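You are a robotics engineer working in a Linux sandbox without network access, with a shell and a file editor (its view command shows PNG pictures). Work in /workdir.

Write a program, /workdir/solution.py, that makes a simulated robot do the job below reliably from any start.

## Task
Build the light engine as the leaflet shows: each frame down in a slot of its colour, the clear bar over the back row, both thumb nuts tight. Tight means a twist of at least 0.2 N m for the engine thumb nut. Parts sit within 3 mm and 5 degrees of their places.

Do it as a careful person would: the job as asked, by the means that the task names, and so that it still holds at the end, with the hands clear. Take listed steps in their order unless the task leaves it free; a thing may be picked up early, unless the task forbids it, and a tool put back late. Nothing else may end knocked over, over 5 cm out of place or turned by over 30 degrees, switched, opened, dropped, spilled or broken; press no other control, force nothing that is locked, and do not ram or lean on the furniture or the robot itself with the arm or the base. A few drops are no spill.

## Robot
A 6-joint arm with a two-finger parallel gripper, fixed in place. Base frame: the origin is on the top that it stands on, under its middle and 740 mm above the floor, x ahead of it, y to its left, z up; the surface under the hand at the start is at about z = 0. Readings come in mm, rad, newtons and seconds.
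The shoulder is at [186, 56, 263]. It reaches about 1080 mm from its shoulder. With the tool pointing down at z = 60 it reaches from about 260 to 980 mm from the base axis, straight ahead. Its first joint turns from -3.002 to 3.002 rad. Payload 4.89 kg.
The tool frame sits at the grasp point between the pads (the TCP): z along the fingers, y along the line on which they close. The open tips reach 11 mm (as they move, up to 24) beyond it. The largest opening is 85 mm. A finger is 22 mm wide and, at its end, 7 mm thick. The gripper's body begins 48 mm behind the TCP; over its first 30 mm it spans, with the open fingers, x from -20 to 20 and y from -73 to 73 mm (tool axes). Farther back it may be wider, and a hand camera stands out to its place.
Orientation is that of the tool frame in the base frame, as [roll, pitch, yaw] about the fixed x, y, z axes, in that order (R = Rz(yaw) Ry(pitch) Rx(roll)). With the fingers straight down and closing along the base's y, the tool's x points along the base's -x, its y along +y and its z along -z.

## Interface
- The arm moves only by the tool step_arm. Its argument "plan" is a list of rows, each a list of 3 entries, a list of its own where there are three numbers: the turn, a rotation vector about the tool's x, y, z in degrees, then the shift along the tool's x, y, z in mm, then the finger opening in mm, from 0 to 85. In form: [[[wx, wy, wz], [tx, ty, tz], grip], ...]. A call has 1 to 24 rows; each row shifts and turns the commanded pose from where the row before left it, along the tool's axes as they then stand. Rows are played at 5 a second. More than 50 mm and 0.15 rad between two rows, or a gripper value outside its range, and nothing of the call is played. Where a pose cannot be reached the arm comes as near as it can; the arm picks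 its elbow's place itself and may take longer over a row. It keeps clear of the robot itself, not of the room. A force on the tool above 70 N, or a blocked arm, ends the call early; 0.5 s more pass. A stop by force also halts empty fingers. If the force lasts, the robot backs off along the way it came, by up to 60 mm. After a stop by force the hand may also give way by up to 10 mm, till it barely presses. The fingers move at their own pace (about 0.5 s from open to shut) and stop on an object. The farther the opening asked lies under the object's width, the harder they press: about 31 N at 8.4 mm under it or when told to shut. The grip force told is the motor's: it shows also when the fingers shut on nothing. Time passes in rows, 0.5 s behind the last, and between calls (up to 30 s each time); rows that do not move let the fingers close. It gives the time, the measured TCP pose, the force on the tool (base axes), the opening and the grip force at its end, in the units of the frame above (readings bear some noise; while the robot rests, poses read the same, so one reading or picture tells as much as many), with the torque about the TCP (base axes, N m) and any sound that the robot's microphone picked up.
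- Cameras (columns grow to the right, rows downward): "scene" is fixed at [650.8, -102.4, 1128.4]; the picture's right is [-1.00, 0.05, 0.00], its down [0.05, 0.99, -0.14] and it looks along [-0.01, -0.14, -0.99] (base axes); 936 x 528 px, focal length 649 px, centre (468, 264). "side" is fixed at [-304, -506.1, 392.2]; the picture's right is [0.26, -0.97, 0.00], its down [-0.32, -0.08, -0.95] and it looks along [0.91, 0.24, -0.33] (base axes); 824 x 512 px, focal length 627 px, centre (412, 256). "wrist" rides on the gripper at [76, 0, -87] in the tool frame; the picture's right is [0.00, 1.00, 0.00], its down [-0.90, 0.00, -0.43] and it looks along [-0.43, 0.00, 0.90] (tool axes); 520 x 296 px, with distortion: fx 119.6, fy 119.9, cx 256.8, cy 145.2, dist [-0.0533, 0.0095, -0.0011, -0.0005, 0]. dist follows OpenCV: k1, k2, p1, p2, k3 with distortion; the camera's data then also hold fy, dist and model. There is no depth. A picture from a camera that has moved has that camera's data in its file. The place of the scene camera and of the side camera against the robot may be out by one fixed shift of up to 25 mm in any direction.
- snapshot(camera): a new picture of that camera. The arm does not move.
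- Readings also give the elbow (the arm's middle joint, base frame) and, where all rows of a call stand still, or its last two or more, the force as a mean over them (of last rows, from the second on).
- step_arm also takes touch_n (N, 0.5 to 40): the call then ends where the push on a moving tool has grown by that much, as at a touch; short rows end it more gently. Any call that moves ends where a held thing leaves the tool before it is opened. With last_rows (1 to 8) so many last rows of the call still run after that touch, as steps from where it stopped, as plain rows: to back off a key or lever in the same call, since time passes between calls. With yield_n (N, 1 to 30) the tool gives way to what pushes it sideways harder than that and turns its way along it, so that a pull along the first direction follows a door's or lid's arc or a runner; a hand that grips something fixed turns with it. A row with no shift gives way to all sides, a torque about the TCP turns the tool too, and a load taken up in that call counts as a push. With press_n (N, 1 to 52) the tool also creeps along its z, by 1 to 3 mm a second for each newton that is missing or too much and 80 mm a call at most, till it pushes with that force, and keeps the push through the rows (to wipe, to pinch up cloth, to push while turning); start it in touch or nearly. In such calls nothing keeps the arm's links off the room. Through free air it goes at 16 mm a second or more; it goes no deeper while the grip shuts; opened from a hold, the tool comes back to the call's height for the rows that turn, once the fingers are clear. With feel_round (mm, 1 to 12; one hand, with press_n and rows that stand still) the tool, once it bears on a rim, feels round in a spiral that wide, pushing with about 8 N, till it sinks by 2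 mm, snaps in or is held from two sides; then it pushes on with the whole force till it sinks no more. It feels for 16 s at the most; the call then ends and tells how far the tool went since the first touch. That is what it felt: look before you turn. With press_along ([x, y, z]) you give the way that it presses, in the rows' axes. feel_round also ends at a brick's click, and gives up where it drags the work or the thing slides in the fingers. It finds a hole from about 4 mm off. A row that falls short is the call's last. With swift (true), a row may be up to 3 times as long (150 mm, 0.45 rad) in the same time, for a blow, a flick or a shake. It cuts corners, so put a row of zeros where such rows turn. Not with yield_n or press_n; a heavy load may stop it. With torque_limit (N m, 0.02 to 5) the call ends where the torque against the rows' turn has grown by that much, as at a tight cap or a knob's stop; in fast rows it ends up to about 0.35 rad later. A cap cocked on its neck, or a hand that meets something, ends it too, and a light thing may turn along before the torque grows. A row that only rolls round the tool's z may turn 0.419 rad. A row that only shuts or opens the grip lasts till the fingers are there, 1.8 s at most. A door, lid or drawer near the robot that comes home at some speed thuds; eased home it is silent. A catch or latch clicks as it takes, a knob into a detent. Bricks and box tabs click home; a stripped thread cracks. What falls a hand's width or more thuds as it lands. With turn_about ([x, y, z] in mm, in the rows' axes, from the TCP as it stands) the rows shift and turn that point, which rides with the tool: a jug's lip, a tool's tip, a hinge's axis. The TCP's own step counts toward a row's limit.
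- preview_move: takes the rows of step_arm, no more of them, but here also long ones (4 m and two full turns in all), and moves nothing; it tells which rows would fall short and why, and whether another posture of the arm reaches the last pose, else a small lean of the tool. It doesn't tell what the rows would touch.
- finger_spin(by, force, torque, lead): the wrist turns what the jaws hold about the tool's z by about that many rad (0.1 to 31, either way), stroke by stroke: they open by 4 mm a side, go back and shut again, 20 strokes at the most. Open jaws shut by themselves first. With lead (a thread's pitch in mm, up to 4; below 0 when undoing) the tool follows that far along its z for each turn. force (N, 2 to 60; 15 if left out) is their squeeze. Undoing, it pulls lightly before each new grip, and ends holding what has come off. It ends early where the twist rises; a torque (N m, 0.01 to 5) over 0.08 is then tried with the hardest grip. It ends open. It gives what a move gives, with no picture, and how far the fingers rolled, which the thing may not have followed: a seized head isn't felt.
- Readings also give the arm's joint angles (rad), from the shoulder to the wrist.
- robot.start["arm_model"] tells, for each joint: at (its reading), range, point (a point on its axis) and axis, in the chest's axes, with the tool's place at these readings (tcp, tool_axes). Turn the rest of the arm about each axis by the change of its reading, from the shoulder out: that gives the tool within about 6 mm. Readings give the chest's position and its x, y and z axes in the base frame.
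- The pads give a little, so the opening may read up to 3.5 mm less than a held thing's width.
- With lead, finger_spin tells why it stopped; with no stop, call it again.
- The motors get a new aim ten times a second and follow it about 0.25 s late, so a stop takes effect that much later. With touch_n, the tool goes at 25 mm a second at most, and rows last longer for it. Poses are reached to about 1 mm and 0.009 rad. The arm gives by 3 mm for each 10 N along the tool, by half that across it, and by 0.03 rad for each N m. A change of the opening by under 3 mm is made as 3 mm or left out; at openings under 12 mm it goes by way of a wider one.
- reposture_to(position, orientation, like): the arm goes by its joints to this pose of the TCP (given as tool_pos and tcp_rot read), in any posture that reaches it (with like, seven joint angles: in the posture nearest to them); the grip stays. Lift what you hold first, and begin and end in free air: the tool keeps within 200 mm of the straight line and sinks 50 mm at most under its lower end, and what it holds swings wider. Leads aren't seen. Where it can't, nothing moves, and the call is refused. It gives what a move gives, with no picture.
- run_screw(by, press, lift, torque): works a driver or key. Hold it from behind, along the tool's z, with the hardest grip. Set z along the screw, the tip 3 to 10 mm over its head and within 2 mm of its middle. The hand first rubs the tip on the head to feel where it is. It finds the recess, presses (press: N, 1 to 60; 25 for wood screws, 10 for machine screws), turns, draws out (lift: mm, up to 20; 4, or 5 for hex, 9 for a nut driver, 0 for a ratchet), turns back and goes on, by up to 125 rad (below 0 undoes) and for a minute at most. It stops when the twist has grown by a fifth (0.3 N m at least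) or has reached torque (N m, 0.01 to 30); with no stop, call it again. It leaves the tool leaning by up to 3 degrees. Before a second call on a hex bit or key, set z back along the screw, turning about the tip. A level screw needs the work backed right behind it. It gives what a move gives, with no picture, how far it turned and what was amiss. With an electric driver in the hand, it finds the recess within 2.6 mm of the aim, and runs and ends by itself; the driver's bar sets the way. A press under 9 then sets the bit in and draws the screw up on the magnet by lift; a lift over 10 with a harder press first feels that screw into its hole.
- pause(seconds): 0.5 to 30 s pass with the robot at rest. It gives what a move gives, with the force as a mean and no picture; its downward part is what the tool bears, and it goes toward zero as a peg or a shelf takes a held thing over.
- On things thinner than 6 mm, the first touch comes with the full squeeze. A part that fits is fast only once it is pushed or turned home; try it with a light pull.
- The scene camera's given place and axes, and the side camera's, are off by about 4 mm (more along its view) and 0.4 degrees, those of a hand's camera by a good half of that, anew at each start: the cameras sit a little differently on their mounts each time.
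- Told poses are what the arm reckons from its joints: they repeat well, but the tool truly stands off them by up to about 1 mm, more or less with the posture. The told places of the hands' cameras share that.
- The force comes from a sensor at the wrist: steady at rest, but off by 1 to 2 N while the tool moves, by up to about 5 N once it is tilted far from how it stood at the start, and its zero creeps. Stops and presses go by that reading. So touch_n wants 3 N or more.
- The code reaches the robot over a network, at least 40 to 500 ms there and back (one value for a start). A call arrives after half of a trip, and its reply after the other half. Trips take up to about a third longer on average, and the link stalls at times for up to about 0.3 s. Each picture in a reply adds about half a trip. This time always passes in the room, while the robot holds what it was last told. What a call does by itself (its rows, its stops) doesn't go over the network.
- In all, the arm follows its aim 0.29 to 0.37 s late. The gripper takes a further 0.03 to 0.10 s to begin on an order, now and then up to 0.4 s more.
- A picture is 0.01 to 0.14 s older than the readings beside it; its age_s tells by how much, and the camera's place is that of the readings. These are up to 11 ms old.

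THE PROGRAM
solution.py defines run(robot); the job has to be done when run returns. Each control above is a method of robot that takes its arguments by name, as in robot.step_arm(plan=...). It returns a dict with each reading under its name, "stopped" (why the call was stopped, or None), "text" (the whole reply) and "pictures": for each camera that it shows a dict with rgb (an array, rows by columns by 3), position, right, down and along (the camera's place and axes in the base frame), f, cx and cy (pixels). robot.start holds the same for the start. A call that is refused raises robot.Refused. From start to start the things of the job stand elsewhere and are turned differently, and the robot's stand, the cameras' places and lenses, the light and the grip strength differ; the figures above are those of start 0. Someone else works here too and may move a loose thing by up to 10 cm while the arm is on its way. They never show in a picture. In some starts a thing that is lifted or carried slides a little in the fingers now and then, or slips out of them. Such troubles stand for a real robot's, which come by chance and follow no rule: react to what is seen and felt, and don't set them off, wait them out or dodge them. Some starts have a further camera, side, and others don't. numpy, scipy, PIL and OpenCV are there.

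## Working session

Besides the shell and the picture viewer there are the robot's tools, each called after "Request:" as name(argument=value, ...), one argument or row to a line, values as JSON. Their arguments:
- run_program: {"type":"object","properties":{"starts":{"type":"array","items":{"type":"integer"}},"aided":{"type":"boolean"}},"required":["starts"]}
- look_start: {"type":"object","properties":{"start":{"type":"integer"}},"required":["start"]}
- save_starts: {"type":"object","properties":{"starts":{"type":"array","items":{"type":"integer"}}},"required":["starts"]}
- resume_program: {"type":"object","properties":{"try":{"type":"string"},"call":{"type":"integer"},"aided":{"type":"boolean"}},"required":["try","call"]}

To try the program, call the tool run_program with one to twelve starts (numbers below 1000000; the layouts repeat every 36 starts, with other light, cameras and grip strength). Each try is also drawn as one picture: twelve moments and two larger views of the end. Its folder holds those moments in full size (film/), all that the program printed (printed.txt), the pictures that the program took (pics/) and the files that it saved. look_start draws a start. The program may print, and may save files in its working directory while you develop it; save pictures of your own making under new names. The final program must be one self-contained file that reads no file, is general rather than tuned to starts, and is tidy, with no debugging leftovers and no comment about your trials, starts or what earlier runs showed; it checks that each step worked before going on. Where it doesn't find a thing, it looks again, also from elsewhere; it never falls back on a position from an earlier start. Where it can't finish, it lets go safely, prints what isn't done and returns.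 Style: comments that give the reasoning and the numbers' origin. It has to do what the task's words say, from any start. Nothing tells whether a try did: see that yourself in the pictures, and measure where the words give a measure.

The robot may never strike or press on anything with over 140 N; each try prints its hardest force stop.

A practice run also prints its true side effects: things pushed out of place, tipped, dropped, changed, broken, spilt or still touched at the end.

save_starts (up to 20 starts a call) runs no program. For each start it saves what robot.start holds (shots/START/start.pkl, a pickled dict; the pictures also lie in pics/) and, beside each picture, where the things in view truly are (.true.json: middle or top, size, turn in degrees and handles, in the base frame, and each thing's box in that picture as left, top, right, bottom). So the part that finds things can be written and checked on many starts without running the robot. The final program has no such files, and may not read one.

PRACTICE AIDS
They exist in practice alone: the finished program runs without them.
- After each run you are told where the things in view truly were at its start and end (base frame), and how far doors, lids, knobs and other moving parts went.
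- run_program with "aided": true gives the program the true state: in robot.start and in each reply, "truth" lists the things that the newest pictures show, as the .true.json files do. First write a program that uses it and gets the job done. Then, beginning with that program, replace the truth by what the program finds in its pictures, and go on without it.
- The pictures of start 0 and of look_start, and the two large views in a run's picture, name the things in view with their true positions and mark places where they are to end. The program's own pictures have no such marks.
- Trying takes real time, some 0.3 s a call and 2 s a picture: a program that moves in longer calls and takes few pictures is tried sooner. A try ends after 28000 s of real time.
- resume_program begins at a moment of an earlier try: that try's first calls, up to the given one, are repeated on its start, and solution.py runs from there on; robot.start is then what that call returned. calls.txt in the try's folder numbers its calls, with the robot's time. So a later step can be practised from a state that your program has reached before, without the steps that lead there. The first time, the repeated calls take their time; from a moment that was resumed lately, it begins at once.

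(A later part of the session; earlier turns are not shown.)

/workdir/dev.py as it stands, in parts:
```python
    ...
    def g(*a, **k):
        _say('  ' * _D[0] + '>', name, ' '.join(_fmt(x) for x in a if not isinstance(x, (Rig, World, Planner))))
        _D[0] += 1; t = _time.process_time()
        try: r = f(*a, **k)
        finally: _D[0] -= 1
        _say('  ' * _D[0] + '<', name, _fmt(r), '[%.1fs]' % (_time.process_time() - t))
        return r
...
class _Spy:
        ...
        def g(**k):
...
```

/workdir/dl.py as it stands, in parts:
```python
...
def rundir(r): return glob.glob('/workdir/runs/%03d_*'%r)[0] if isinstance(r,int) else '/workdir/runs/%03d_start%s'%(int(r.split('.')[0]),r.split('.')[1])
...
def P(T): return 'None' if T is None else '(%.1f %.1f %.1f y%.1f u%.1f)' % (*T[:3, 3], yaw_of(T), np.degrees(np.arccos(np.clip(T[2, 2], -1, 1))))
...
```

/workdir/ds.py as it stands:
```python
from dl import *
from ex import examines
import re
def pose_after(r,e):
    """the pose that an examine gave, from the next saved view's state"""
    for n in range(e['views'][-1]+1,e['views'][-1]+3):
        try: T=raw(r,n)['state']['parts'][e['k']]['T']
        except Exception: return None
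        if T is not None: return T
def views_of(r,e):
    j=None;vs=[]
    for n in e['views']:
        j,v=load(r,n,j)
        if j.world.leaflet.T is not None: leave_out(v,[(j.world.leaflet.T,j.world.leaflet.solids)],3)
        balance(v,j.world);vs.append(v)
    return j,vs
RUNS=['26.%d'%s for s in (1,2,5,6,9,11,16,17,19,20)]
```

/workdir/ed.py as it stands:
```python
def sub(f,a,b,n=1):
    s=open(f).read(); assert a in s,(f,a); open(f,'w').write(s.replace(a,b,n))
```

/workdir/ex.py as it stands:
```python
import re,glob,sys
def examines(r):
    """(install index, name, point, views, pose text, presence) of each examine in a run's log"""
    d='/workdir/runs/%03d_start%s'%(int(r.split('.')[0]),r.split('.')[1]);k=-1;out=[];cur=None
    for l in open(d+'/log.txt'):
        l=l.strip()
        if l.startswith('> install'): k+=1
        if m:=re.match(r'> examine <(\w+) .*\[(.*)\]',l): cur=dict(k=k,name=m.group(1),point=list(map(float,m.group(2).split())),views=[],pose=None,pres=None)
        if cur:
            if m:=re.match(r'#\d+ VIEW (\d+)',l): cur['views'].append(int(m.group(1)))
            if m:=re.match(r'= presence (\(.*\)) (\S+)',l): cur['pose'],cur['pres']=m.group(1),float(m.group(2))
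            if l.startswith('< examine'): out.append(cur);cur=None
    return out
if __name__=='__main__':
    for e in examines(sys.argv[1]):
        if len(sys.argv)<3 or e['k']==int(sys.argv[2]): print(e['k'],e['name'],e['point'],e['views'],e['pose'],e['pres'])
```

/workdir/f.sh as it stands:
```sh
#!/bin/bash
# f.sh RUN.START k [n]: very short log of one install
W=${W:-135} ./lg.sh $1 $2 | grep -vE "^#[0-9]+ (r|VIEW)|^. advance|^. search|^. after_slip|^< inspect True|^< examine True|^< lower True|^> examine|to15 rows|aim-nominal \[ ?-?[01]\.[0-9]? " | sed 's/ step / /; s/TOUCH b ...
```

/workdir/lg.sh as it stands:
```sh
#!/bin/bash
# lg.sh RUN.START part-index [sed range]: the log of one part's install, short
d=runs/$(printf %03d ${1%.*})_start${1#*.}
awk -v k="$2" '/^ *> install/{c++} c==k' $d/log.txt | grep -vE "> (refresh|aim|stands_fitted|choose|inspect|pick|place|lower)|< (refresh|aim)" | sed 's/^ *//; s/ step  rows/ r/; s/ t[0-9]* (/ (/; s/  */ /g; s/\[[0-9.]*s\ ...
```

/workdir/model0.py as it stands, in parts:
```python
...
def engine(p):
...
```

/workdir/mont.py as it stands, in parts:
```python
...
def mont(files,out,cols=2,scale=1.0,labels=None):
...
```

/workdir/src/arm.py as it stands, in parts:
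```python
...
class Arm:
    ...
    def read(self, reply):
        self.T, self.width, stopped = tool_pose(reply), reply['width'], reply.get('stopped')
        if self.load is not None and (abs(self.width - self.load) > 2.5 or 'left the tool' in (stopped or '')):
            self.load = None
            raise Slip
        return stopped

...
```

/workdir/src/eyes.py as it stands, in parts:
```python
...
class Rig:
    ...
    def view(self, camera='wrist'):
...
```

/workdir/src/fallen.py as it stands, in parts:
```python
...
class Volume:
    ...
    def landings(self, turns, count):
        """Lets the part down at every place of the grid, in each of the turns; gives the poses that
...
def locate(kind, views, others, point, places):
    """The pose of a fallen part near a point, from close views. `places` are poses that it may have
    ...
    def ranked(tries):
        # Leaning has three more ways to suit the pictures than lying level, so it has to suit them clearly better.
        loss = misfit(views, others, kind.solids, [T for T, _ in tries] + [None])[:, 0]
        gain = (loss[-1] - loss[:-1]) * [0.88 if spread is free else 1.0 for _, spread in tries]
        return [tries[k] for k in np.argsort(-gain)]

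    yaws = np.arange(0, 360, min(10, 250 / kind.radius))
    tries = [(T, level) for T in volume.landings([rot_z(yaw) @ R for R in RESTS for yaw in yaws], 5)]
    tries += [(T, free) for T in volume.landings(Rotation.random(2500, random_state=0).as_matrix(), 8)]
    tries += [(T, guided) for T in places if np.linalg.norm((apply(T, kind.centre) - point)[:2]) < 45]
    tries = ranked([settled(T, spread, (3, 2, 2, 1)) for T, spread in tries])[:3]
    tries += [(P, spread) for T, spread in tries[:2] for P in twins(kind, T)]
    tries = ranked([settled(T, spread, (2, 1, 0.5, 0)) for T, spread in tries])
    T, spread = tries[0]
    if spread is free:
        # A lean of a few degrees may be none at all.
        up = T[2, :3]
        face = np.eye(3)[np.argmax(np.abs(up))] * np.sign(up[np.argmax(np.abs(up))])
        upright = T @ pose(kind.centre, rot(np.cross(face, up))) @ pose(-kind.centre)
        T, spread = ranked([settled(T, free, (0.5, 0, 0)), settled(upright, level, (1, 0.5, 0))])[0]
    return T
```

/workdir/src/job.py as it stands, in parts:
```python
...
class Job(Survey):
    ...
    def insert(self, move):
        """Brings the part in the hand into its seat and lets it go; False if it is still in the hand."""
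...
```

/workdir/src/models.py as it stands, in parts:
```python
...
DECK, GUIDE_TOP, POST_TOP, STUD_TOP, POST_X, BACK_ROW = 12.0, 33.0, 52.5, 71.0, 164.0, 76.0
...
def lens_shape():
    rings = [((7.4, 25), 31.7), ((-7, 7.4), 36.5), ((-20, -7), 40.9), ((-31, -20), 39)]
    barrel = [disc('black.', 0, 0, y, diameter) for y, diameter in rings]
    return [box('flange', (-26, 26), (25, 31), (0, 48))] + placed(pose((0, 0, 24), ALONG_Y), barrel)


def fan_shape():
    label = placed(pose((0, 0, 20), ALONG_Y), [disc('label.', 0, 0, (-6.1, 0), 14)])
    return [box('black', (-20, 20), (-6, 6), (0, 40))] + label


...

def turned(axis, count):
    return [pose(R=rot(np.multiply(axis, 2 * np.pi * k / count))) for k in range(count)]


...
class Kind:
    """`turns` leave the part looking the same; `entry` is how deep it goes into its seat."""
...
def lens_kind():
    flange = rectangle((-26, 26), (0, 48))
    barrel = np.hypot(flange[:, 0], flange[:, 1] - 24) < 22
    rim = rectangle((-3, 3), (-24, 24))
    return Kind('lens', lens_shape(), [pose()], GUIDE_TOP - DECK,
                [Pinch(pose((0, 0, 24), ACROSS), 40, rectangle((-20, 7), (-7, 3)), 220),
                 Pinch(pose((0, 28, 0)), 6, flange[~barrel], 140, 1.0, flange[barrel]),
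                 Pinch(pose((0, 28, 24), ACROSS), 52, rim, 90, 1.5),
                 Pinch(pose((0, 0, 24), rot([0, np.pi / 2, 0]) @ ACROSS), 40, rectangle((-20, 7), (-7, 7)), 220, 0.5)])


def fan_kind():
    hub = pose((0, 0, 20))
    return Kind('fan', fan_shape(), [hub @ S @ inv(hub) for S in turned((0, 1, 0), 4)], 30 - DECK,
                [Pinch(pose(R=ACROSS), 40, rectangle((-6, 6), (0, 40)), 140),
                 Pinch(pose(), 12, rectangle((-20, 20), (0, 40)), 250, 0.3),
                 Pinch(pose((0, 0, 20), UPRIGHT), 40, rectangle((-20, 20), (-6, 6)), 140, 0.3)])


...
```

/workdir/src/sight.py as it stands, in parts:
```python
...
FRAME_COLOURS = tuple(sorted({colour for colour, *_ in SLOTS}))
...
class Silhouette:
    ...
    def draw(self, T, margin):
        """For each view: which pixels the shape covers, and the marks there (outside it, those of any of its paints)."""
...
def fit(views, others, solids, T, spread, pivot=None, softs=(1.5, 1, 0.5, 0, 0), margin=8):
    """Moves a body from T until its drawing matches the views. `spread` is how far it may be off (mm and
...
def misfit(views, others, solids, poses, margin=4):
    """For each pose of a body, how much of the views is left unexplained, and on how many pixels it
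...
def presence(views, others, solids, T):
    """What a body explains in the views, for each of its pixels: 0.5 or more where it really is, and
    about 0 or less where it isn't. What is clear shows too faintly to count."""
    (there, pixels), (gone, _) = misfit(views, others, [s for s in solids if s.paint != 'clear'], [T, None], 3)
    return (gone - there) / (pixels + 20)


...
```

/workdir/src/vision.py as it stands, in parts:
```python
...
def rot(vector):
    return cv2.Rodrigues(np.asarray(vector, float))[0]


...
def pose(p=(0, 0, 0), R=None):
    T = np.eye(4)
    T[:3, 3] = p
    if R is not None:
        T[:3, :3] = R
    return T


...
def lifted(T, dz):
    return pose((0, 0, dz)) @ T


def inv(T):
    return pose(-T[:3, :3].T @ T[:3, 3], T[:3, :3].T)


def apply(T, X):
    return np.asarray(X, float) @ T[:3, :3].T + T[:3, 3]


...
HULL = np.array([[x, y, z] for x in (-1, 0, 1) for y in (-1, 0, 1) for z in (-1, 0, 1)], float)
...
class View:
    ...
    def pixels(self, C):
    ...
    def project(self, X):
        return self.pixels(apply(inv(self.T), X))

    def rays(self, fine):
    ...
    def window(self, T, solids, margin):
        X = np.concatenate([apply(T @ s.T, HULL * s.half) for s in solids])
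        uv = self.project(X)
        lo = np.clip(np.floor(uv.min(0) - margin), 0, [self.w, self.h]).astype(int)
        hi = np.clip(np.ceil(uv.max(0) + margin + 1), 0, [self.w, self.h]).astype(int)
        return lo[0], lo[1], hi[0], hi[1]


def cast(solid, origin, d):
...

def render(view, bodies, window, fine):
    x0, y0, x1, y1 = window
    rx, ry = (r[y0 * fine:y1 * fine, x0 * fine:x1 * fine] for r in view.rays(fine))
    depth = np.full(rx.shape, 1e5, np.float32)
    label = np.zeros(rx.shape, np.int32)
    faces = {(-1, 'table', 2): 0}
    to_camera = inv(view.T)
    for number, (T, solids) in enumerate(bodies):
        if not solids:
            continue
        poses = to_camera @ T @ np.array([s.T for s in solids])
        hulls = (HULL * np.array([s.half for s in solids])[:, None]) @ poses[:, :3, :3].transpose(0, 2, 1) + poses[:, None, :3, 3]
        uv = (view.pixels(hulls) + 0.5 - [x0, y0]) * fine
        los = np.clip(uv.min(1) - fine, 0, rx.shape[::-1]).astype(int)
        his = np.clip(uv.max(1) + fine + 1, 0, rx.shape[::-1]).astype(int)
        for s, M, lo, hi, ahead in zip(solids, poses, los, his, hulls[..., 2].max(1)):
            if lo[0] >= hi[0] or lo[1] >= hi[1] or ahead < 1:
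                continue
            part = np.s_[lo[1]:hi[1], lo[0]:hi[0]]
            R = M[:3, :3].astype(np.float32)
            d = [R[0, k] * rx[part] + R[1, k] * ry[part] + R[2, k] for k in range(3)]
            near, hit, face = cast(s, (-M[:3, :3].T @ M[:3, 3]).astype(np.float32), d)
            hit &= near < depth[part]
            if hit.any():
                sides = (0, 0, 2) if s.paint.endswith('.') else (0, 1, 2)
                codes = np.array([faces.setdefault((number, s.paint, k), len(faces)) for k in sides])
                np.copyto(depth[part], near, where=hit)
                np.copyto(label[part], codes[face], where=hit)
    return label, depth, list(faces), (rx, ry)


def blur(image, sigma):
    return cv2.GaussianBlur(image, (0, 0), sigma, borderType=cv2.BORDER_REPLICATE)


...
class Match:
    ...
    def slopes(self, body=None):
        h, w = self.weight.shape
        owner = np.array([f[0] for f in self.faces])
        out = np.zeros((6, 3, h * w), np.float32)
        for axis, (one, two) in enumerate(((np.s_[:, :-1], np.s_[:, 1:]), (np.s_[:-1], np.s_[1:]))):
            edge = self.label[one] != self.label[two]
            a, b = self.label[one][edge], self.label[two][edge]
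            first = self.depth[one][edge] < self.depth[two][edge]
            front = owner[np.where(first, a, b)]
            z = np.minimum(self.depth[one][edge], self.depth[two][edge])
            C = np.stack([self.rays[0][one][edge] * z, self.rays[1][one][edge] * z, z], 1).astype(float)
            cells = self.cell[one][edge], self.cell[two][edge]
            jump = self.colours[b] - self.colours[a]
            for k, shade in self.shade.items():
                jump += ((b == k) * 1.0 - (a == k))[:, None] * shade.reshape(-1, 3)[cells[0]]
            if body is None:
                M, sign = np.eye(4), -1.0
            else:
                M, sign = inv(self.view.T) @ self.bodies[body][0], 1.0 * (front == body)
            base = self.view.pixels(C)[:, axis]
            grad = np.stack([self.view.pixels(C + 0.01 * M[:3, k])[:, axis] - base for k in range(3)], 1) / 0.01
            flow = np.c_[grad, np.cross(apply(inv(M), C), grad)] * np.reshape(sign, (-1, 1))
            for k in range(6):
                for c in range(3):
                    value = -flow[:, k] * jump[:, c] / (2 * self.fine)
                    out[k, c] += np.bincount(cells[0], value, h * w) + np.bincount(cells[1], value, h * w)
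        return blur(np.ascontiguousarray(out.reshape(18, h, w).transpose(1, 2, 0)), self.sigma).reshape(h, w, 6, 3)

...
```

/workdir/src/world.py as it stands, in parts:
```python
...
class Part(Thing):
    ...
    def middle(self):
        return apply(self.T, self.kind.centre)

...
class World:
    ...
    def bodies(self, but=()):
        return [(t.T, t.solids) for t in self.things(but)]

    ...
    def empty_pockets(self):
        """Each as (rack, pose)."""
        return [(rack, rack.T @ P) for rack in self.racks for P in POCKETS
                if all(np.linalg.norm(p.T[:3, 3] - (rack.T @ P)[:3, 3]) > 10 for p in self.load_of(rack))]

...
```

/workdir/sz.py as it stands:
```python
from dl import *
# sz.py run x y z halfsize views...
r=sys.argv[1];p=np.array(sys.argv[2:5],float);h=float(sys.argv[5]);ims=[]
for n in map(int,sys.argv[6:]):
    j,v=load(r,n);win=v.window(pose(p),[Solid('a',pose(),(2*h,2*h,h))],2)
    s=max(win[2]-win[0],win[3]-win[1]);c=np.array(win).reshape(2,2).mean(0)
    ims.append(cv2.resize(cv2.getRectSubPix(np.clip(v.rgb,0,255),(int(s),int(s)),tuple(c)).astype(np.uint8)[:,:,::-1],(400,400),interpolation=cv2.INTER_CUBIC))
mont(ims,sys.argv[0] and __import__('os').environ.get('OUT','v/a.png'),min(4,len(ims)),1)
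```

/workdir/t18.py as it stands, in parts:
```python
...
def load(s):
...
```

```bash
cd /workdir && export OMP_NUM_THREADS=1 OPENBLAS_NUM_THREADS=1; cat > /tmp/a.py <<'EOF'
import sys; sys.path.insert(0,'/workdir')
from ds import *
import collections
res=collections.defaultdict(list)
for r in RUNS:
    k=-1;n=None;ins=False
    for l in open(rundir(r)+'/log.txt'):
        l=l.strip()
        if l.startswith('> install'): k+=1
        if l.startswith('> doubtful'): pass
        if m:=re.match(r'#\d+ VIEW (\d+)',l): n=int(m.group(1))
        if l.startswith('> insert'): ins=True
        if l.startswith('< insert'): ins=False
        if l.startswith('< stands_fitted') and ins and k<20:
            j,v=load(r,n);part=j.world.parts[k];o=j.world.bodies([part])
            if part.T is None: continue
            tries=[fit([v],o,part.solids,lifted(part.T,dz),(1.5,1.5,2,1.5,1.5,1.5),pose(part.middle()),(1,.5,0))[0] for dz in np.arange(0,part.kind.entry+1,7)]
            L=misfit([v],o,part.solids,[part.T]+tries+[None])[:,0];g=(L[-1]-L[:-1]);g/=g[1]
            d=[apply(T,part.kind.centre)-part.middle() for T in tries]
            b=np.argmax(g[1:]);pr=presence([v],o,part.solids,tries[b])
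            res[part.name].append((np.linalg.norm(d[0]),g[2:].max(),pr,g[0]))
            if 'False' in l or b or np.linalg.norm(d[0])>2.5 or pr<0.35: print(r,n,k,part.name,l.split()[2],d[0].round(1),g.round(2),'%.2f'%pr)
for k,x in res.items(): x=np.array(x);print(k,len(x),'d med %.1f max %.1f; raised med %.2f max %.2f; pres min %.2f; nominal min %.2f'%(np.median(x[:,0]),x[:,0].max(),np.median(x[:,1]),x[:,1].max(),x[:,2].min(),x[:,3].min()))
EOF
python3 /tmp/a.py
```

```text
26.2 39 5 brown False [-1.  -0.6  0.6] [ 0.29  1.    0.9  -0.29 -1.5 ] 0.57
26.2 358 17 bar True [-0.2 -0.7 -2.2] [-0.08  1.    0.27 -1.56] 0.31
26.5 166 14 white False [ 0.5  0.4 -0. ] [ 0.87  1.    1.05  0.39 -0.76] 1.16
26.9 287 16 lens True [0. 0. 0.] [nan nan nan nan nan] 0.00
26.9 287 16 lens True [0. 0. 0.] [nan nan nan nan nan] 0.00
26.9 287 16 lens True [0. 0. 0.] [nan nan nan nan nan] 0.00
26.9 287 16 lens True [0. 0. 0.] [nan nan nan nan nan] 0.00
26.9 287 16 lens True [0. 0. 0.] [nan nan nan nan nan] 0.00
26.9 287 16 lens True [0. 0. 0.] [nan nan nan nan nan] 0.00
26.9 287 16 lens True [0. 0. 0.] [nan nan nan nan nan] 0.00
26.9 287 16 lens True [0. 0. 0.] [nan nan nan nan nan] 0.00
26.9 287 16 lens True [0. 0. 0.] [nan nan nan nan nan] 0.00
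26.9 287 16 lens True [0. 0. 0.] [nan nan nan nan nan] 0.00
26.9 287 16 lens True [0. 0. 0.] [nan nan nan nan nan] 0.00
26.9 287 16 lens True [0. 0. 0.] [nan nan nan nan nan] 0.00
26.9 287 16 lens True [0. 0. 0.] [nan nan nan nan nan] 0.00
26.9 287 16 lens True [0. 0. 0.] [nan nan nan nan nan] 0.00
26.9 287 16 lens True [0. 0. 0.] [nan nan nan nan nan] 0.00
26.9 287 16 lens True [0. 0. 0.] [nan nan nan nan nan] 0.00
26.11 12 0 prism False [-0.1  0.2  0.3] [1.   1.   1.04] 0.58
26.16 126 10 orange True [0.8 0.4 0.1] [0.78 1.   1.05 0.35 0.02] 1.41
26.16 207 15 fan False [0.  0.4 0.8] [0.99 1.   1.   0.2 ] 1.42
26.16 213 15 fan False [0.1 0.7 0.3] [1.   1.   1.02 0.45] 1.43
26.16 219 15 fan False [-0.1  0.6  0.9] [1.   1.   1.02 0.29] 1.53
26.16 225 15 fan False [0.5 0.3 1.5] [1.06 1.   1.02 0.15] 1.35
26.16 231 15 fan False [-0.3  0.9  0.8] [1.04 1.   1.08 0.33] 1.43
26.17 114 14 white True [0.8 0.4 0.1] [ 0.69  1.    1.09  0.31 -0.48] 0.92
26.19 30 0 prism True [-0.5  0.   0.2] [0.96 1.   0.63] 0.35
26.19 336 17 bar True [-0.2  0.6 -1. ] [-1.04  1.    0.51 -0.84] 0.32
26.20 290 15 fan False [ 0.  -0.8  1.3] [0.76 1.   1.01 0.61] 1.76
26.20 296 15 fan False [ 0.6 -0.9  1.2] [0.81 1.   1.03 0.62] 1.82
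26.20 302 15 fan False [ 0.3 -0.4  0.7] [0.93 1.   1.03 0.43] 1.70
26.20 360 16 lens False [-0.6  1.4  0.6] [ 0.9   1.    1.29  0.4  -0.19] 0.31
26.20 397 17 bar True [-0.4 -0.3 -1.3] [ 64.23   1.    42.01 111.99] 0.19
prism 10 d med 0.7 max 1.4; raised med 0.93 max 1.04; pres min 0.35; nominal min 0.92
red 10 d med 0.3 max 0.5; raised med 0.50 max 0.71; pres min 0.54; nominal min 0.77
green 10 d med 0.4 max 0.9; raised med 0.56 max 0.73; pres min 0.65; nominal min 0.90
blue 10 d med 0.4 max 0.8; raised med 0.74 max 0.84; pres min 0.91; nominal min 0.86
brown 27 d med 0.9 max 1.4; raised med 0.63 max 0.92; pres min 0.49; nominal min 0.29
yellow 10 d med 0.6 max 1.0; raised med 0.56 max 0.77; pres min 1.62; nominal min 0.85
purple 10 d med 0.4 max 0.7; raised med 0.67 max 0.85; pres min 1.03; nominal min 0.91
orange 19 d med 0.7 max 1.1; raised med 0.63 max 1.05; pres min 1.32; nominal min 0.76
pink 10 d med 0.5 max 0.9; raised med 0.73 max 0.98; pres min 0.63; nominal min 0.75
white 20 d med 0.6 max 1.5; raised med 0.77 max 1.09; pres min 0.48; nominal min 0.67
fan 15 d med 0.9 max 1.6; raised med 1.00 max 1.08; pres min 1.29; nominal min 0.76
nut 34 d med 0.3 max 1.3; raised med 0.75 max 0.97; pres min 0.74; nominal min 0.80
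teal 9 d med 0.4 max 0.9; raised med 0.67 max 0.82; pres min 0.68; nominal min 0.74
lens 36 d med 0.4 max 2.3; raised med nan max nan; pres min 0.00; nominal min nan
bar 7 d med 1.2 max 2.3; raised med 0.57 max 111.99; pres min 0.19; nominal min -1.04/tmp/a.py:18: RuntimeWarning: invalid value encountered in divide
  L=misfit([v],o,part.solids,[part.T]+tries+[None])[:,0];g=(L[-1]-L[:-1]);g/=g[1]
```

```bash
cd /workdir && export OMP_NUM_THREADS=1 OPENBLAS_NUM_THREADS=1; cat > exv.py <<'EOF'
from ds import *
# exv.py RUN.START:k:i[:half] ... : larger crops of examines, with the pose found in the last one
ims=[];S=int(__import__('os').environ.get('S',400))
for a in sys.argv[1:]:
    r,k,i=a.split(':')[:3];half=float(a.split(':')[3]) if a.count(':')>2 else 45
    e=[e for e in examines(r) if e['k']==int(k)][int(i)];print(a,e['pose'],e['pres'],e['views']);j=None;T=pose_after(r,e)
    for q,n in enumerate((e['views']*3)[:3]+e['views'][:1]):
        j,v=load(r,n,j);c=v.project(np.array(e['point']));z=apply(inv(v.T),e['point'])[2];h=int(half*120/z*1.3)
        win=(max(int(c[0])-h,0),max(int(c[1])-h,0),min(int(c[0])+h,v.w),min(int(c[1])+h,v.h))
        v.rgb=255*(v.rgb/255)**0.7
        ims.append(cv2.resize(draw(v,[(T,j.world.parts[e['k']].solids)] if T is not None else [],4,win,q==3),(S,S),interpolation=cv2.INTER_CUBIC))
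mont(ims,'v/a.png',4,1)
EOF
python3 exv.py 26.1:17:0:150 26.5:17:0:150 26.5:19:0 26.19:9:0
```

```text
26.1:17:0:150 (642.0 -253.8 4.2 y-158.7 u0.0) 1.44 [211, 212, 213]
26.5:17:0:150 (628.5 -216.8 33.0 y-7.3 u0.0) 0.46 [201, 202, 203]
26.5:19:0 (720.9 -237.3 24.2 y37.4 u180.0) 2.13 [329, 330, 331]
26.19:9:0 (410.6 -225.3 20.0 y136.5 u40.3) 1.65 [199, 200, 201]
```

View /workdir/v/a.png

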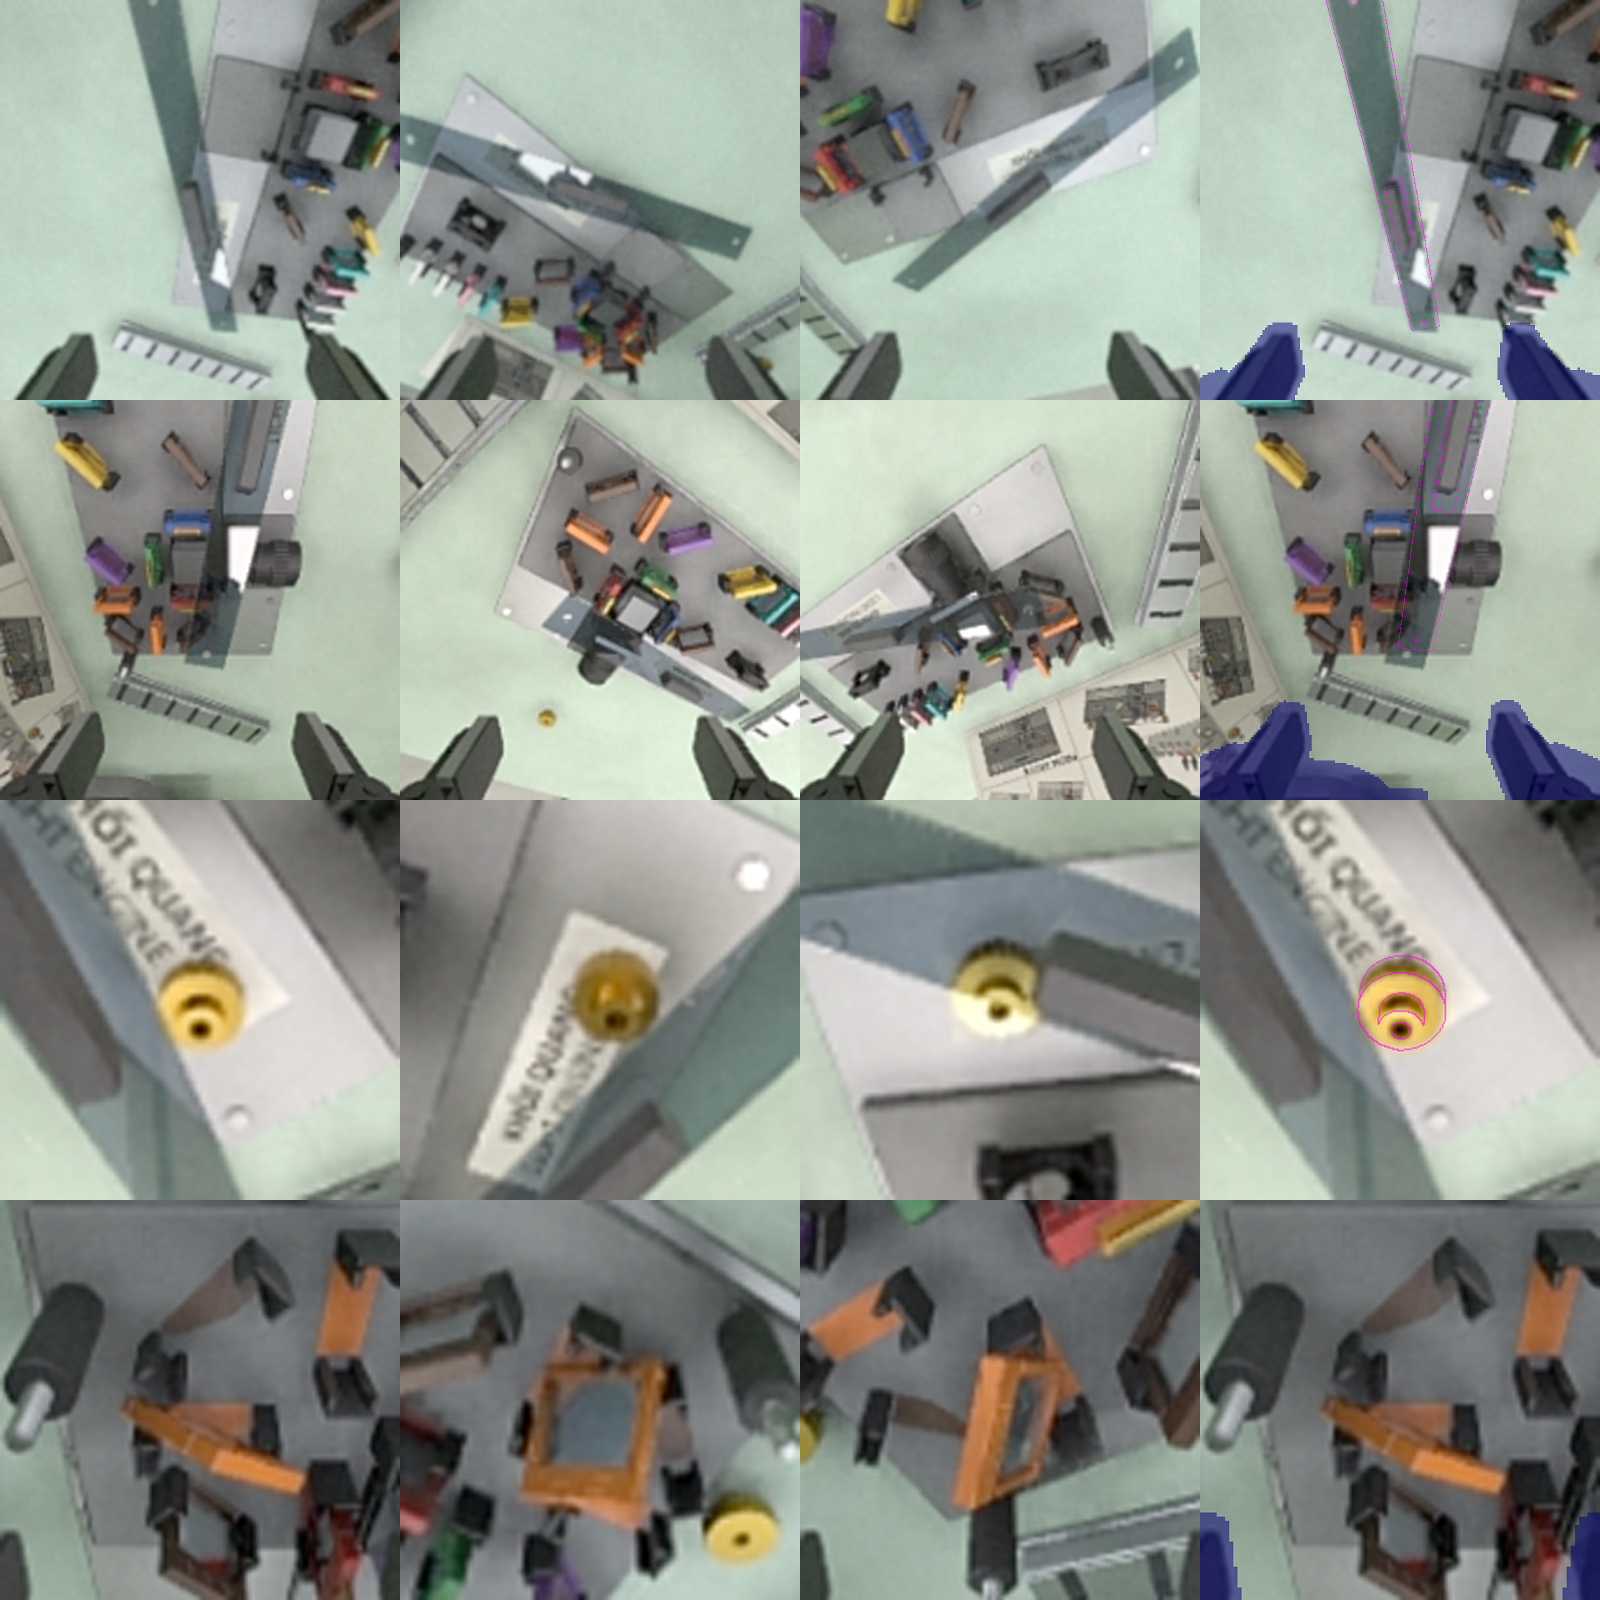

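```bash
cd /workdir && W=150 ./f.sh 26.1 18 30 | cut -c1-150; echo; W=150 ./f.sh 26.5 18 22 | cut -c1-150
```

```text
> install <bar (622 -425 -0 y41 u0)>
< choose Move(w14 (622 -425 30 y-138 u180) o28 -> (599 -92 82 y-179 u180) o28 engine) 
= presence (626 -423 -0 y42 u0) 0.26
#1135 to5 (626 -423 29 y-137 u179) F [-0 -0 0.4] w28 
< pick True 
> insert Move(w14 (626 -423 30 y-137 u180) o28 -> (599 -92 82 y-179 u180) o28 engine)
DROPPED bar (620 -161 109 y-170 u179)
= peaks [[ 629 -254 14. ] [ 764 -204 14. ] [1014 -94 10. ] [ 924 -134 28. ] [ 559 -154 40. ] [489 -74 22. ] [ 464 -129 40.
= presence (642 -253 4 y-158 u0) 1.44
= presence (641 -254 4 y-158 u0) 0.08
> relocate <bar (642 -253 4 y-158 u0)> [ 642. -253 14.7]
= presence (634 -256 12 y21 u0) 1.41
< relocate None 
< inspect False 
< choose Move(w14 (634 -256 42 y-158 u180) o28 -> (599 -92 82 y-179 u180) o28 engine) 
= presence (634 -256 12 y21 u0) -0.12
> relocate <bar (634 -256 12 y21 u0)> [ 634 -256 22.5]
= presence (642 -252 4 y21 u0) 1.20
< relocate None 
< inspect False 
< choose Move(w14 (642 -252 34 y21 u180) o28 -> (599 -92 82 y0 u180) o28 engine) 
= presence (641 -253 4 y21 u0) 0.08
> relocate <bar (642 -252 4 y21 u0)> [ 642 -252 14.7]
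= presence (644 -253 15 y21 u157) 1.01
< relocate None 
< inspect False 
< choose None 
> relocate <bar (644 -253 15 y21 u157)> [ 643 -250. 5.3]
= presence (645 -254 15 y21 u154) 1.24
< relocate None 

> install <bar (626 -309 -0 y-0 u0)>
< choose Move(w14 (626 -309 30 y-0 u180) o28 -> (600 -93 82 y0 u180) o28 engine) 
= presence (623 -311 -0 y-0 u0) 0.57
#1190 to5 (622 -312 30 y-0 u179) F [-0 0 -0.7] w28 
< pick True 
> insert Move(w14 (623 -311 30 y-0 u180) o28 -> (600 -93 82 y0 u180) o28 engine)
DROPPED bar (607 -119 110 y0 u179)
= peaks [[ 512 -179 40. ] [ 587 -199 22. ] [ 782 -249 10. ] [697 -89 22. ] [867 -59 28. ] [ 347 -104 28. ] [ 287 -249 28. 
= presence (628 -216 33 y-7 u0) 0.46
= presence (628 -215 33 y-6 u0) 0.08
> relocate <bar (628 -216 33 y-7 u0)> [ 628 -216 43.5]
= presence (620 -208 31 y-12 u90) 0.62
< relocate None 
< inspect False 
< choose None 
> relocate <bar (620 -208 31 y-12 u90)> [ 618 -218 31.5]
= presence (621 -206 31 y-12 u90) 0.53
< relocate None 
< choose None 
> relocate <bar (621 -206 31 y-12 u90)> [ 619 -216 31.5]
= presence (617 -214 31 y169 u90) 0.21
< examine False 
```

```bash
cd /workdir && d=runs/026_start20; grep -n -A22 '> tighten' $d/log.txt | sed 's/  */ /g; s/ step / /' | cut -c1-190 | tail -32
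```

```text
3814- #2490 fing by12.5,fo15,le1.0,to0.3 rows0 t4804 (763.9 -456.0 93.1 y162.3 u178.5) F [0.1 0.3 0.1] w37.1 12.497 
3815- #2491 fing by12.5,fo15,le1.0,to0.3 rows0 t4816 (764.0 -456.1 93.3 y151.5 u178.5) F [0.5 0.8 0.3] w36.3 STOP the twist at the wrist rose to the torqu 0.017 
3816- #2492 rows4 t4817 (764.1 -455.8 138.4 y151.5 u178.5) F [ 0.3 0.7 -0.2] w39.8 
3817- #2493 VIEW 401 wrist
3818- > stands_fitted <nut (764.6 -456.5 55.5 y-0.4 u0.0)> [View]
3819- = presence (764.8 -455.9 55.4 y-0.4 u0.1) 1.18
3820- < stands_fitted True [0.1s]
3821-< tighten True [0.2s]
3822-> install <nut (1000.7 -281.0 0.0 y-8.5 u0.0)>
3823- > advance <nut (1000.7 -281.0 0.0 y-8.5 u0.0)> (436.6 -454.2 63.0 y179.6 u0.0)
3824- > choose <nut (1000.7 -281.0 0.0 y-8.5 u0.0)> (436.6 -454.2 63.0 y179.6 u0.0)
3825- < choose Move(w25 (995.4 -280.2 29.8 y171.5 u165.0) o39 -> (432.9 -450.4 92.8 y134.6 u165.0) o39 engine) [2.0s]
3826- > inspect <nut (1000.7 -281.0 0.0 y-8.5 u0.0)> Move(w25 (995.4 -280.2 29.8 y171.5 u165.0) o39 -> (432.9 -450.4 92.8 y134.6 u165.0) o39 engine)
3827- #2496 rows1 t4820 (764.0 -455.7 138.2 y151.5 u178.5) F [ 0.1 0.8 -0.4] w39.8 
3828- #2498 rows7 t4824 (995.0 -281.4 85.3 y171.6 u165.1) F [-0.1 1.1 0.6] w39.8 
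3829- #2499 VIEW 402 wrist
3830- > refresh View [1000.7 -281. 10. ]
--
3919:> tighten <nut (436.6 -454.2 63.0 y29.6 u0.0)>
3920- #2553 rows1 t4907 (436.5 -454.9 139.1 y164.5 u179.7) F [0.1 1.3 0. ] w39.4 
3921- #2555 rows6 t4909 (436.4 -455.0 125.5 y120.3 u179.9) F [0.9 1.2 0.2] w39.4 
3922- #2556 to5 rows10 t4912 (437.6 -453.0 96.2 y120.4 u179.9) F [1.7 1.4 0.3] w39.4 
3923- #2557 fing by12.5,fo15,le1.0,to0.3 rows0 t4962 (436.6 -455.4 94.8 y123.7 u179.0) F [0.2 1.4 0.5] w37.1 12.497 
3924- #2558 fing by12.5,fo15,le1.0,to0.3 rows0 t5012 (436.8 -455.7 91.4 y127.2 u178.9) F [ 0.6 1.5 -0.2] w37.1 12.497 
3925- #2559 fing by12.5,fo15,le1.0,to0.3 rows0 t5062 (436.1 -455.2 89.0 y131.0 u178.4) F [0.6 1.1 0.6] w37.1 12.497 
3926- #2560 fing by12.5,fo15,le1.0,to0.3 rows0 t5074 (436.1 -455.4 88.9 y113.1 u178.4) F [1. 1. 0.7] w37.4 STOP the twist at the wrist rose to the torqu 0.157 
3927- #2561 rows4 t5075 (436.2 -455.3 133.6 y113.1 u178.3) F [1. 0.5 0.3] w37.4 
3928- #2562 VIEW 413 wrist
3929- > stands_fitted <nut (436.6 -454.2 55.5 y29.6 u0.0)> [View]
3930- = presence (436.1 -453.9 61.0 y29.6 u0.2) 2.59
3931- < stands_fitted False [0.1s]
3932-< tighten False [0.3s]
```

```bash
cd /workdir && export OMP_NUM_THREADS=1 OPENBLAS_NUM_THREADS=1; sed -n 3885,3918p runs/026_start20/log.txt | sed 's/  */ /g; s/ step / /' | grep -v VIEW | cut -c1-150 | tail -22; sed -n 3806,3814p runs/026_start20/log.txt | sed 's/  */ /g; s/ step / /'| cut -c1-150; python3 sz.py 26.20 436 -454 60 45 411 412 413 2>&1 | tail -2
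```

```text
 #2542 rows1 t4892 (653.9 -454.9 87.6 y-177.1 u179.8) F [0.8 1.1 0.9] w25.4 
 #2543 to15 rows9 t4895 (653.7 -454.7 133.3 y-177.1 u179.8) F [ 0.9 1.3 -0.5] w25.4 
 < pick True [0.0s]
 > insert Move(w25 (654.5 -454.7 87.4 y-177.3 u180.0) o39 -> (436.6 -454.2 94.9 y164.6 u180.0) o39 engine)
 #2545 rows8 t4897 (436.7 -453.8 113.1 y164.5 u179.9) F [ 0.7 1.3 -0.3] w25.4 
 > aim Move(w25 (654.5 -454.7 87.4 y-177.3 u180.0) o39 -> (436.6 -454.2 94.9 y164.6 u180.0) o39 engine) False True
 < aim (436.5 -455.0 95.5 y164.7 u179.8) [0.4s]
 = aim-nominal [ 0.5 -1. 0.4] [0. 0. 0.1]
 > enter (436.5 -455.0 95.5 y164.7 u179.8) 8.00
 #2547 rows1 t4899 (436.6 -454.9 112.6 y164.6 u179.8) F [ 0.3 1.5 -0.1] w25.4 
 #2548 to6 rows1 t4900 (436.8 -454.9 109.1 y164.6 u179.8) F [ 0.1 1.1 -0.6] w25.4 
 #2549 to8 rows14 t4903 (436.3 -455.8 94.4 y164.5 u179.7) F [1. 0.4 0.9] w24.2 STOP 14: TOUCH by as much as was asked; the 
 < enter True [0.0s]
 #2550 rows1 t4904 (436.5 -454.9 94.4 y164.5 u179.7) F [0.5 1.3 0.8] w39.4 
 #2551 rows4 t4906 (436.5 -454.8 139.1 y164.5 u179.7) F [ 0.2 1.4 -0.3] w39.4 
 > stands_fitted <nut (436.6 -454.2 63.0 y29.6 u0.0)> [View]
 = presence (436.6 -455.3 63.6 y29.6 u0.0) 1.37
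 < stands_fitted True [0.1s]
 < insert True [0.6s]
 < advance None [17.1s]
< install None [21.6s]
RESULT 19 nut ok 59
< install None [5.5s]
RESULT 18 nut ok 25
> tighten <nut (764.6 -456.5 63.0 y-0.4 u0.0)>
 #2484 rows1 t4648 (764.9 -456.5 137.6 y-165.3 u179.6) F [1.6 1.7 0. ] w39.4 
 #2486 rows6 t4650 (764.5 -455.9 126.5 y150.2 u179.8) F [1. 0.5 0.8] w39.4 
 #2487 to5 rows11 t4653 (764.3 -456.1 95.6 y150.4 u179.9) F [0.5 1.5 1. ] w39.4 
 #2488 fing by12.5,fo15,le1.0,to0.3 rows0 t4702 (764.2 -455.7 95.1 y154.1 u179.0) F [0.9 0.8 0.9] w37.1 12.497 
 #2489 fing by12.5,fo15,le1.0,to0.3 rows0 t4753 (764.3 -456.1 93.6 y158.0 u178.6) F [0.8 1.2 0.8] w37.1 12.497 
 #2490 fing by12.5,fo15,le1.0,to0.3 rows0 t4804 (763.9 -456.0 93.1 y162.3 u178.5) F [0.1 0.3 0.1] w37.1 12.497 
```

View /workdir/v/a.png

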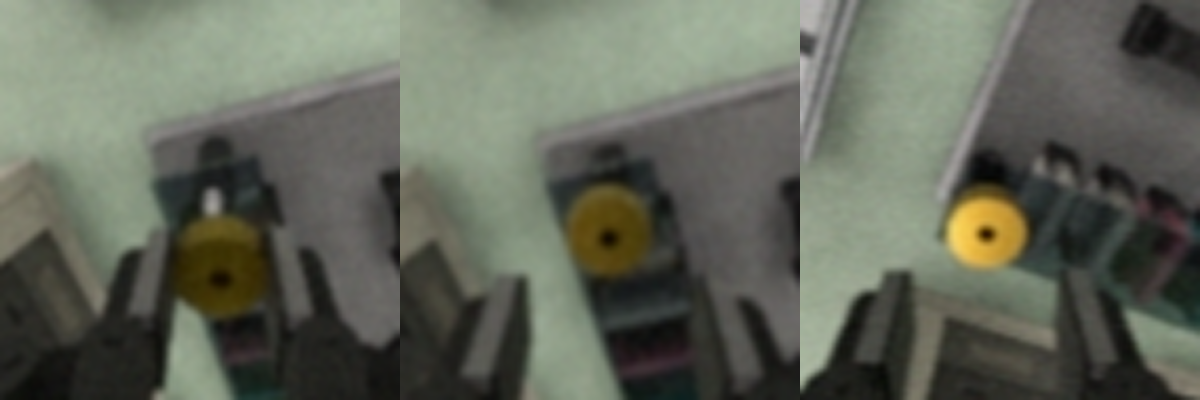

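```bash
cd /workdir && export OMP_NUM_THREADS=1 OPENBLAS_NUM_THREADS=1; python3 - <<'EOF'
from ed import sub
# see-through plate
s=open('src/vision.py').read()
a=s.index('def render(');b=s.index('def blur(')
s=s[:a]+'''def render(view, bodies, window, fine):
    """Draws bodies, each (pose, solids), with fine x fine rays for each pixel of a window. Gives for each
    ray the number of the face that it meets and its depth, the faces as (body, paint, side), and the rays.
    Where a face is seen through something clear, it counts as a face of that."""
    x0, y0, x1, y1 = window
    rx, ry = (r[y0 * fine:y1 * fine, x0 * fine:x1 * fine] for r in view.rays(fine))
    depth, label = np.full(rx.shape, 1e5, np.float32), np.zeros(rx.shape, np.int32)
    faces, shown, to_camera = {(-1, 'table', 2): 0}, [], inv(view.T)
    for number, (T, solids) in enumerate(bodies):
        if solids:
            poses = to_camera @ T @ np.array([s.T for s in solids])
            hulls = (HULL * np.array([s.half for s in solids])[:, None]) @ poses[:, :3, :3].transpose(0, 2, 1) + poses[:, None, :3, 3]
            uv = (view.pixels(hulls) + 0.5 - [x0, y0]) * fine
            lo, hi = (np.clip(edge, 0, rx.shape[::-1]).astype(int) for edge in (uv.min(1) - fine, uv.max(1) + fine + 1))
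            shown += [(number, solids[k], poses[k], np.s_[lo[k, 1]:hi[k, 1], lo[k, 0]:hi[k, 0]])
                      for k in np.flatnonzero(np.all(lo < hi, axis=1) & (hulls[..., 2].max(1) > 1))]
    for number, s, M, part in sorted(shown, key=lambda item: item[1].paint == 'clear'):
        R = M[:3, :3].astype(np.float32)
        d = [R[0, k] * rx[part] + R[1, k] * ry[part] + R[2, k] for k in range(3)]
        near, hit, side = cast(s, (-M[:3, :3].T @ M[:3, 3]).astype(np.float32), d)
        hit &= near < depth[part]
        if hit.any():
            sides = (0, 0, 2) if s.paint.endswith('.') else (0, 1, 2)
            sides, side = np.unique(label[part][hit], return_inverse=True) if s.paint == 'clear' else (sides, side[hit])
            label[part][hit] = np.array([faces.setdefault((number, s.paint, k), len(faces)) for k in sides])[side]
            np.copyto(depth[part], near, where=hit)
    return label, depth, list(faces), (rx, ry)


'''+s[b:]
open('src/vision.py','w').write(s)
sub('src/vision.py','''        owner = np.array([f[0] for f in self.faces])
''','''        owner, veiled = np.array([f[0] for f in self.faces]), np.array([f[1] == 'clear' for f in self.faces])[self.label]
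''')
sub('src/vision.py','''            edge = self.label[one] != self.label[two]
''','''            edge = (self.label[one] != self.label[two]) & ~(veiled[one] & veiled[two])
''')
sub('src/sight.py','''    about 0 or less where it isn't. What is clear shows too faintly to count."""
    (there, pixels), (gone, _) = misfit(views, others, [s for s in solids if s.paint != 'clear'], [T, None], 3)
''','''    about 0 or less where it isn't."""
    (there, pixels), (gone, _) = misfit(views, others, solids, [T, None], 3)
''')
# orientation
sub('src/models.py','''    return Kind('lens', lens_shape(), [pose()], GUIDE_TOP - DECK,''','''    return Kind('lens', lens_shape(), turned((0, 1, 0), 2, (0, 0, 24)), GUIDE_TOP - DECK,''')
sub('src/models.py','''    hub = pose((0, 0, 20))
    return Kind('fan', fan_shape(), [hub @ S @ inv(hub) for S in turned((0, 1, 0), 4)], 30 - DECK,''','''    return Kind('fan', fan_shape(), turned((0, 1, 0), 4, (0, 0, 20)), 30 - DECK,''')
sub('src/models.py','''def turned(axis, count):
    return [pose(R=rot(np.multiply(axis, 2 * np.pi * k / count))) for k in range(count)]''','''def turned(axis, count, about=(0, 0, 0)):
    return [pose(about, rot(np.multiply(axis, 2 * np.pi * k / count))) @ inv(pose(about)) for k in range(count)]''')
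sub('src/fallen.py','''        # Leaning has three more ways to suit the pictures than lying level, so it has to suit them clearly better.
        loss = misfit(views, others, kind.solids, [T for T, _ in tries] + [None])[:, 0]
        gain = (loss[-1] - loss[:-1]) * [0.88 if spread is free else 1.0 for _, spread in tries]
''','''        # Leaning has three more ways to suit the pictures than lying level, so it has to suit them clearly better.
        # So has a frame on its head, which is rare and from above looks much like an upright one.
        loss = misfit(views, others, kind.solids, [T for T, _ in tries] + [None])[:, 0]
        gain = (loss[-1] - loss[:-1]) * [0.88 ** ((spread is free) + int(kind.name in FRAME_COLOURS and T[2, 2] < -0.97)) for T, spread in tries]
''')
sub('src/fallen.py','''    tries += [(T, free) for T in volume.landings(Rotation.random(2500, random_state=0).as_matrix(), 8)]
''','''    tries += [(T, free) for T in [T for T, _ in tries[:2]] + volume.landings(Rotation.random(2500, random_state=0).as_matrix(), 7)]
''')
sub('src/fallen.py','''(1, 0.5, 0))])[0]
    return T''','''(1, 0.5, 0))])[0]
    return max((T @ S for S in kind.turns), key=lambda P: round(P[2, 2], 2))''')
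EOF
cat > loc.py <<'EOF'
from ds import *
# loc.py RUN.START:k:i ... : locate again
def again(a):
    r,k,i=a.split(':')[:3];e=[e for e in examines(r) if e['k']==int(k)][int(i)]
    j,vs=views_of(r,e);w=j.world;part=w.parts[e['k']];part.T=None;t=time.time()
    pockets=w.empty_pockets() if part.name in FRAME_COLOURS else []
    seats=[w.engine.T@p.seat for p in w.parts if p.kind is part.kind or {p.name,part.name}<=set(FRAME_COLOURS)]
    T=locate(part.kind,vs,w.bodies(),np.array(e['point']),[P for _,P in pockets]+seats)
    print(a,part.name,e['pose'],e['pres'],'->',P(T),T[2,:3],'%.2f'%presence(vs,w.bodies(),part.solids,T),'%.0fs'%(time.time()-t),flush=True)
    part.T=T;part.tumbled=True
    return j,vs,part
if __name__=='__main__':
    ims=[];S=int(__import__('os').environ.get('S',380))
    for a in sys.argv[1:]:
        j,vs,part=again(a)
        for v in vs[:2]:
            win=v.window(part.T,part.solids,14);v.rgb=255*(v.rgb/255)**0.7
            im=draw(v,[(part.T,part.solids)],5,win);k=S/max(im.shape[:2]);im=cv2.resize(im,None,fx=k,fy=k,interpolation=cv2.INTER_AREA)
            ims.append(cv2.copyMakeBorder(im,0,S-im.shape[0],0,S-im.shape[1],cv2.BORDER_CONSTANT))
    mont(ims,'v/a.png',4,1)
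EOF
python3 loc.py 26.1:17:0 26.1:17:3 26.5:17:0 26.5:17:1 26.5:17:3 26.16:17:0
```

```text
26.1:17:0 bar (642.0 -253.8 4.2 y-158.7 u0.0) 1.44 -> (639.9 -255.3 13.1 y-158.7 u160.9) [-0.01  0.33 -0.95] 2.42 53s
26.1:17:3 bar (644.6 -253.7 15.0 y21.2 u157.6) 1.01 -> (644.1 -253.6 13.6 y21.2 u160.9) [ 0.   -0.33 -0.95] 2.32 51s
26.5:17:0 bar (628.5 -216.8 33.0 y-7.3 u0.0) 0.46 -> (634.5 -215.1 52.3 y-6.5 u180.0) [-0.  0. -1.] 0.58 68s
26.5:17:1 bar (620.3 -208.3 31.5 y-12.1 u90.0) 0.62 -> (615.6 -228.4 31.4 y-10.6 u90.0) [-0. -1.  0.] 0.55 70s
26.5:17:3 bar (617.2 -214.4 31.4 y169.0 u90.0) 0.21 -> (588.2 -200.9 49.4 y163.0 u180.0) [ 0. -0. -1.] 0.38 66s
26.16:17:0 bar (532.2 -499.6 0.0 y-176.1 u0.0) 2.06 -> (532.2 -499.9 0.0 y-176.1 u0.0) [-0. -0.  1.] 2.32 25s
```

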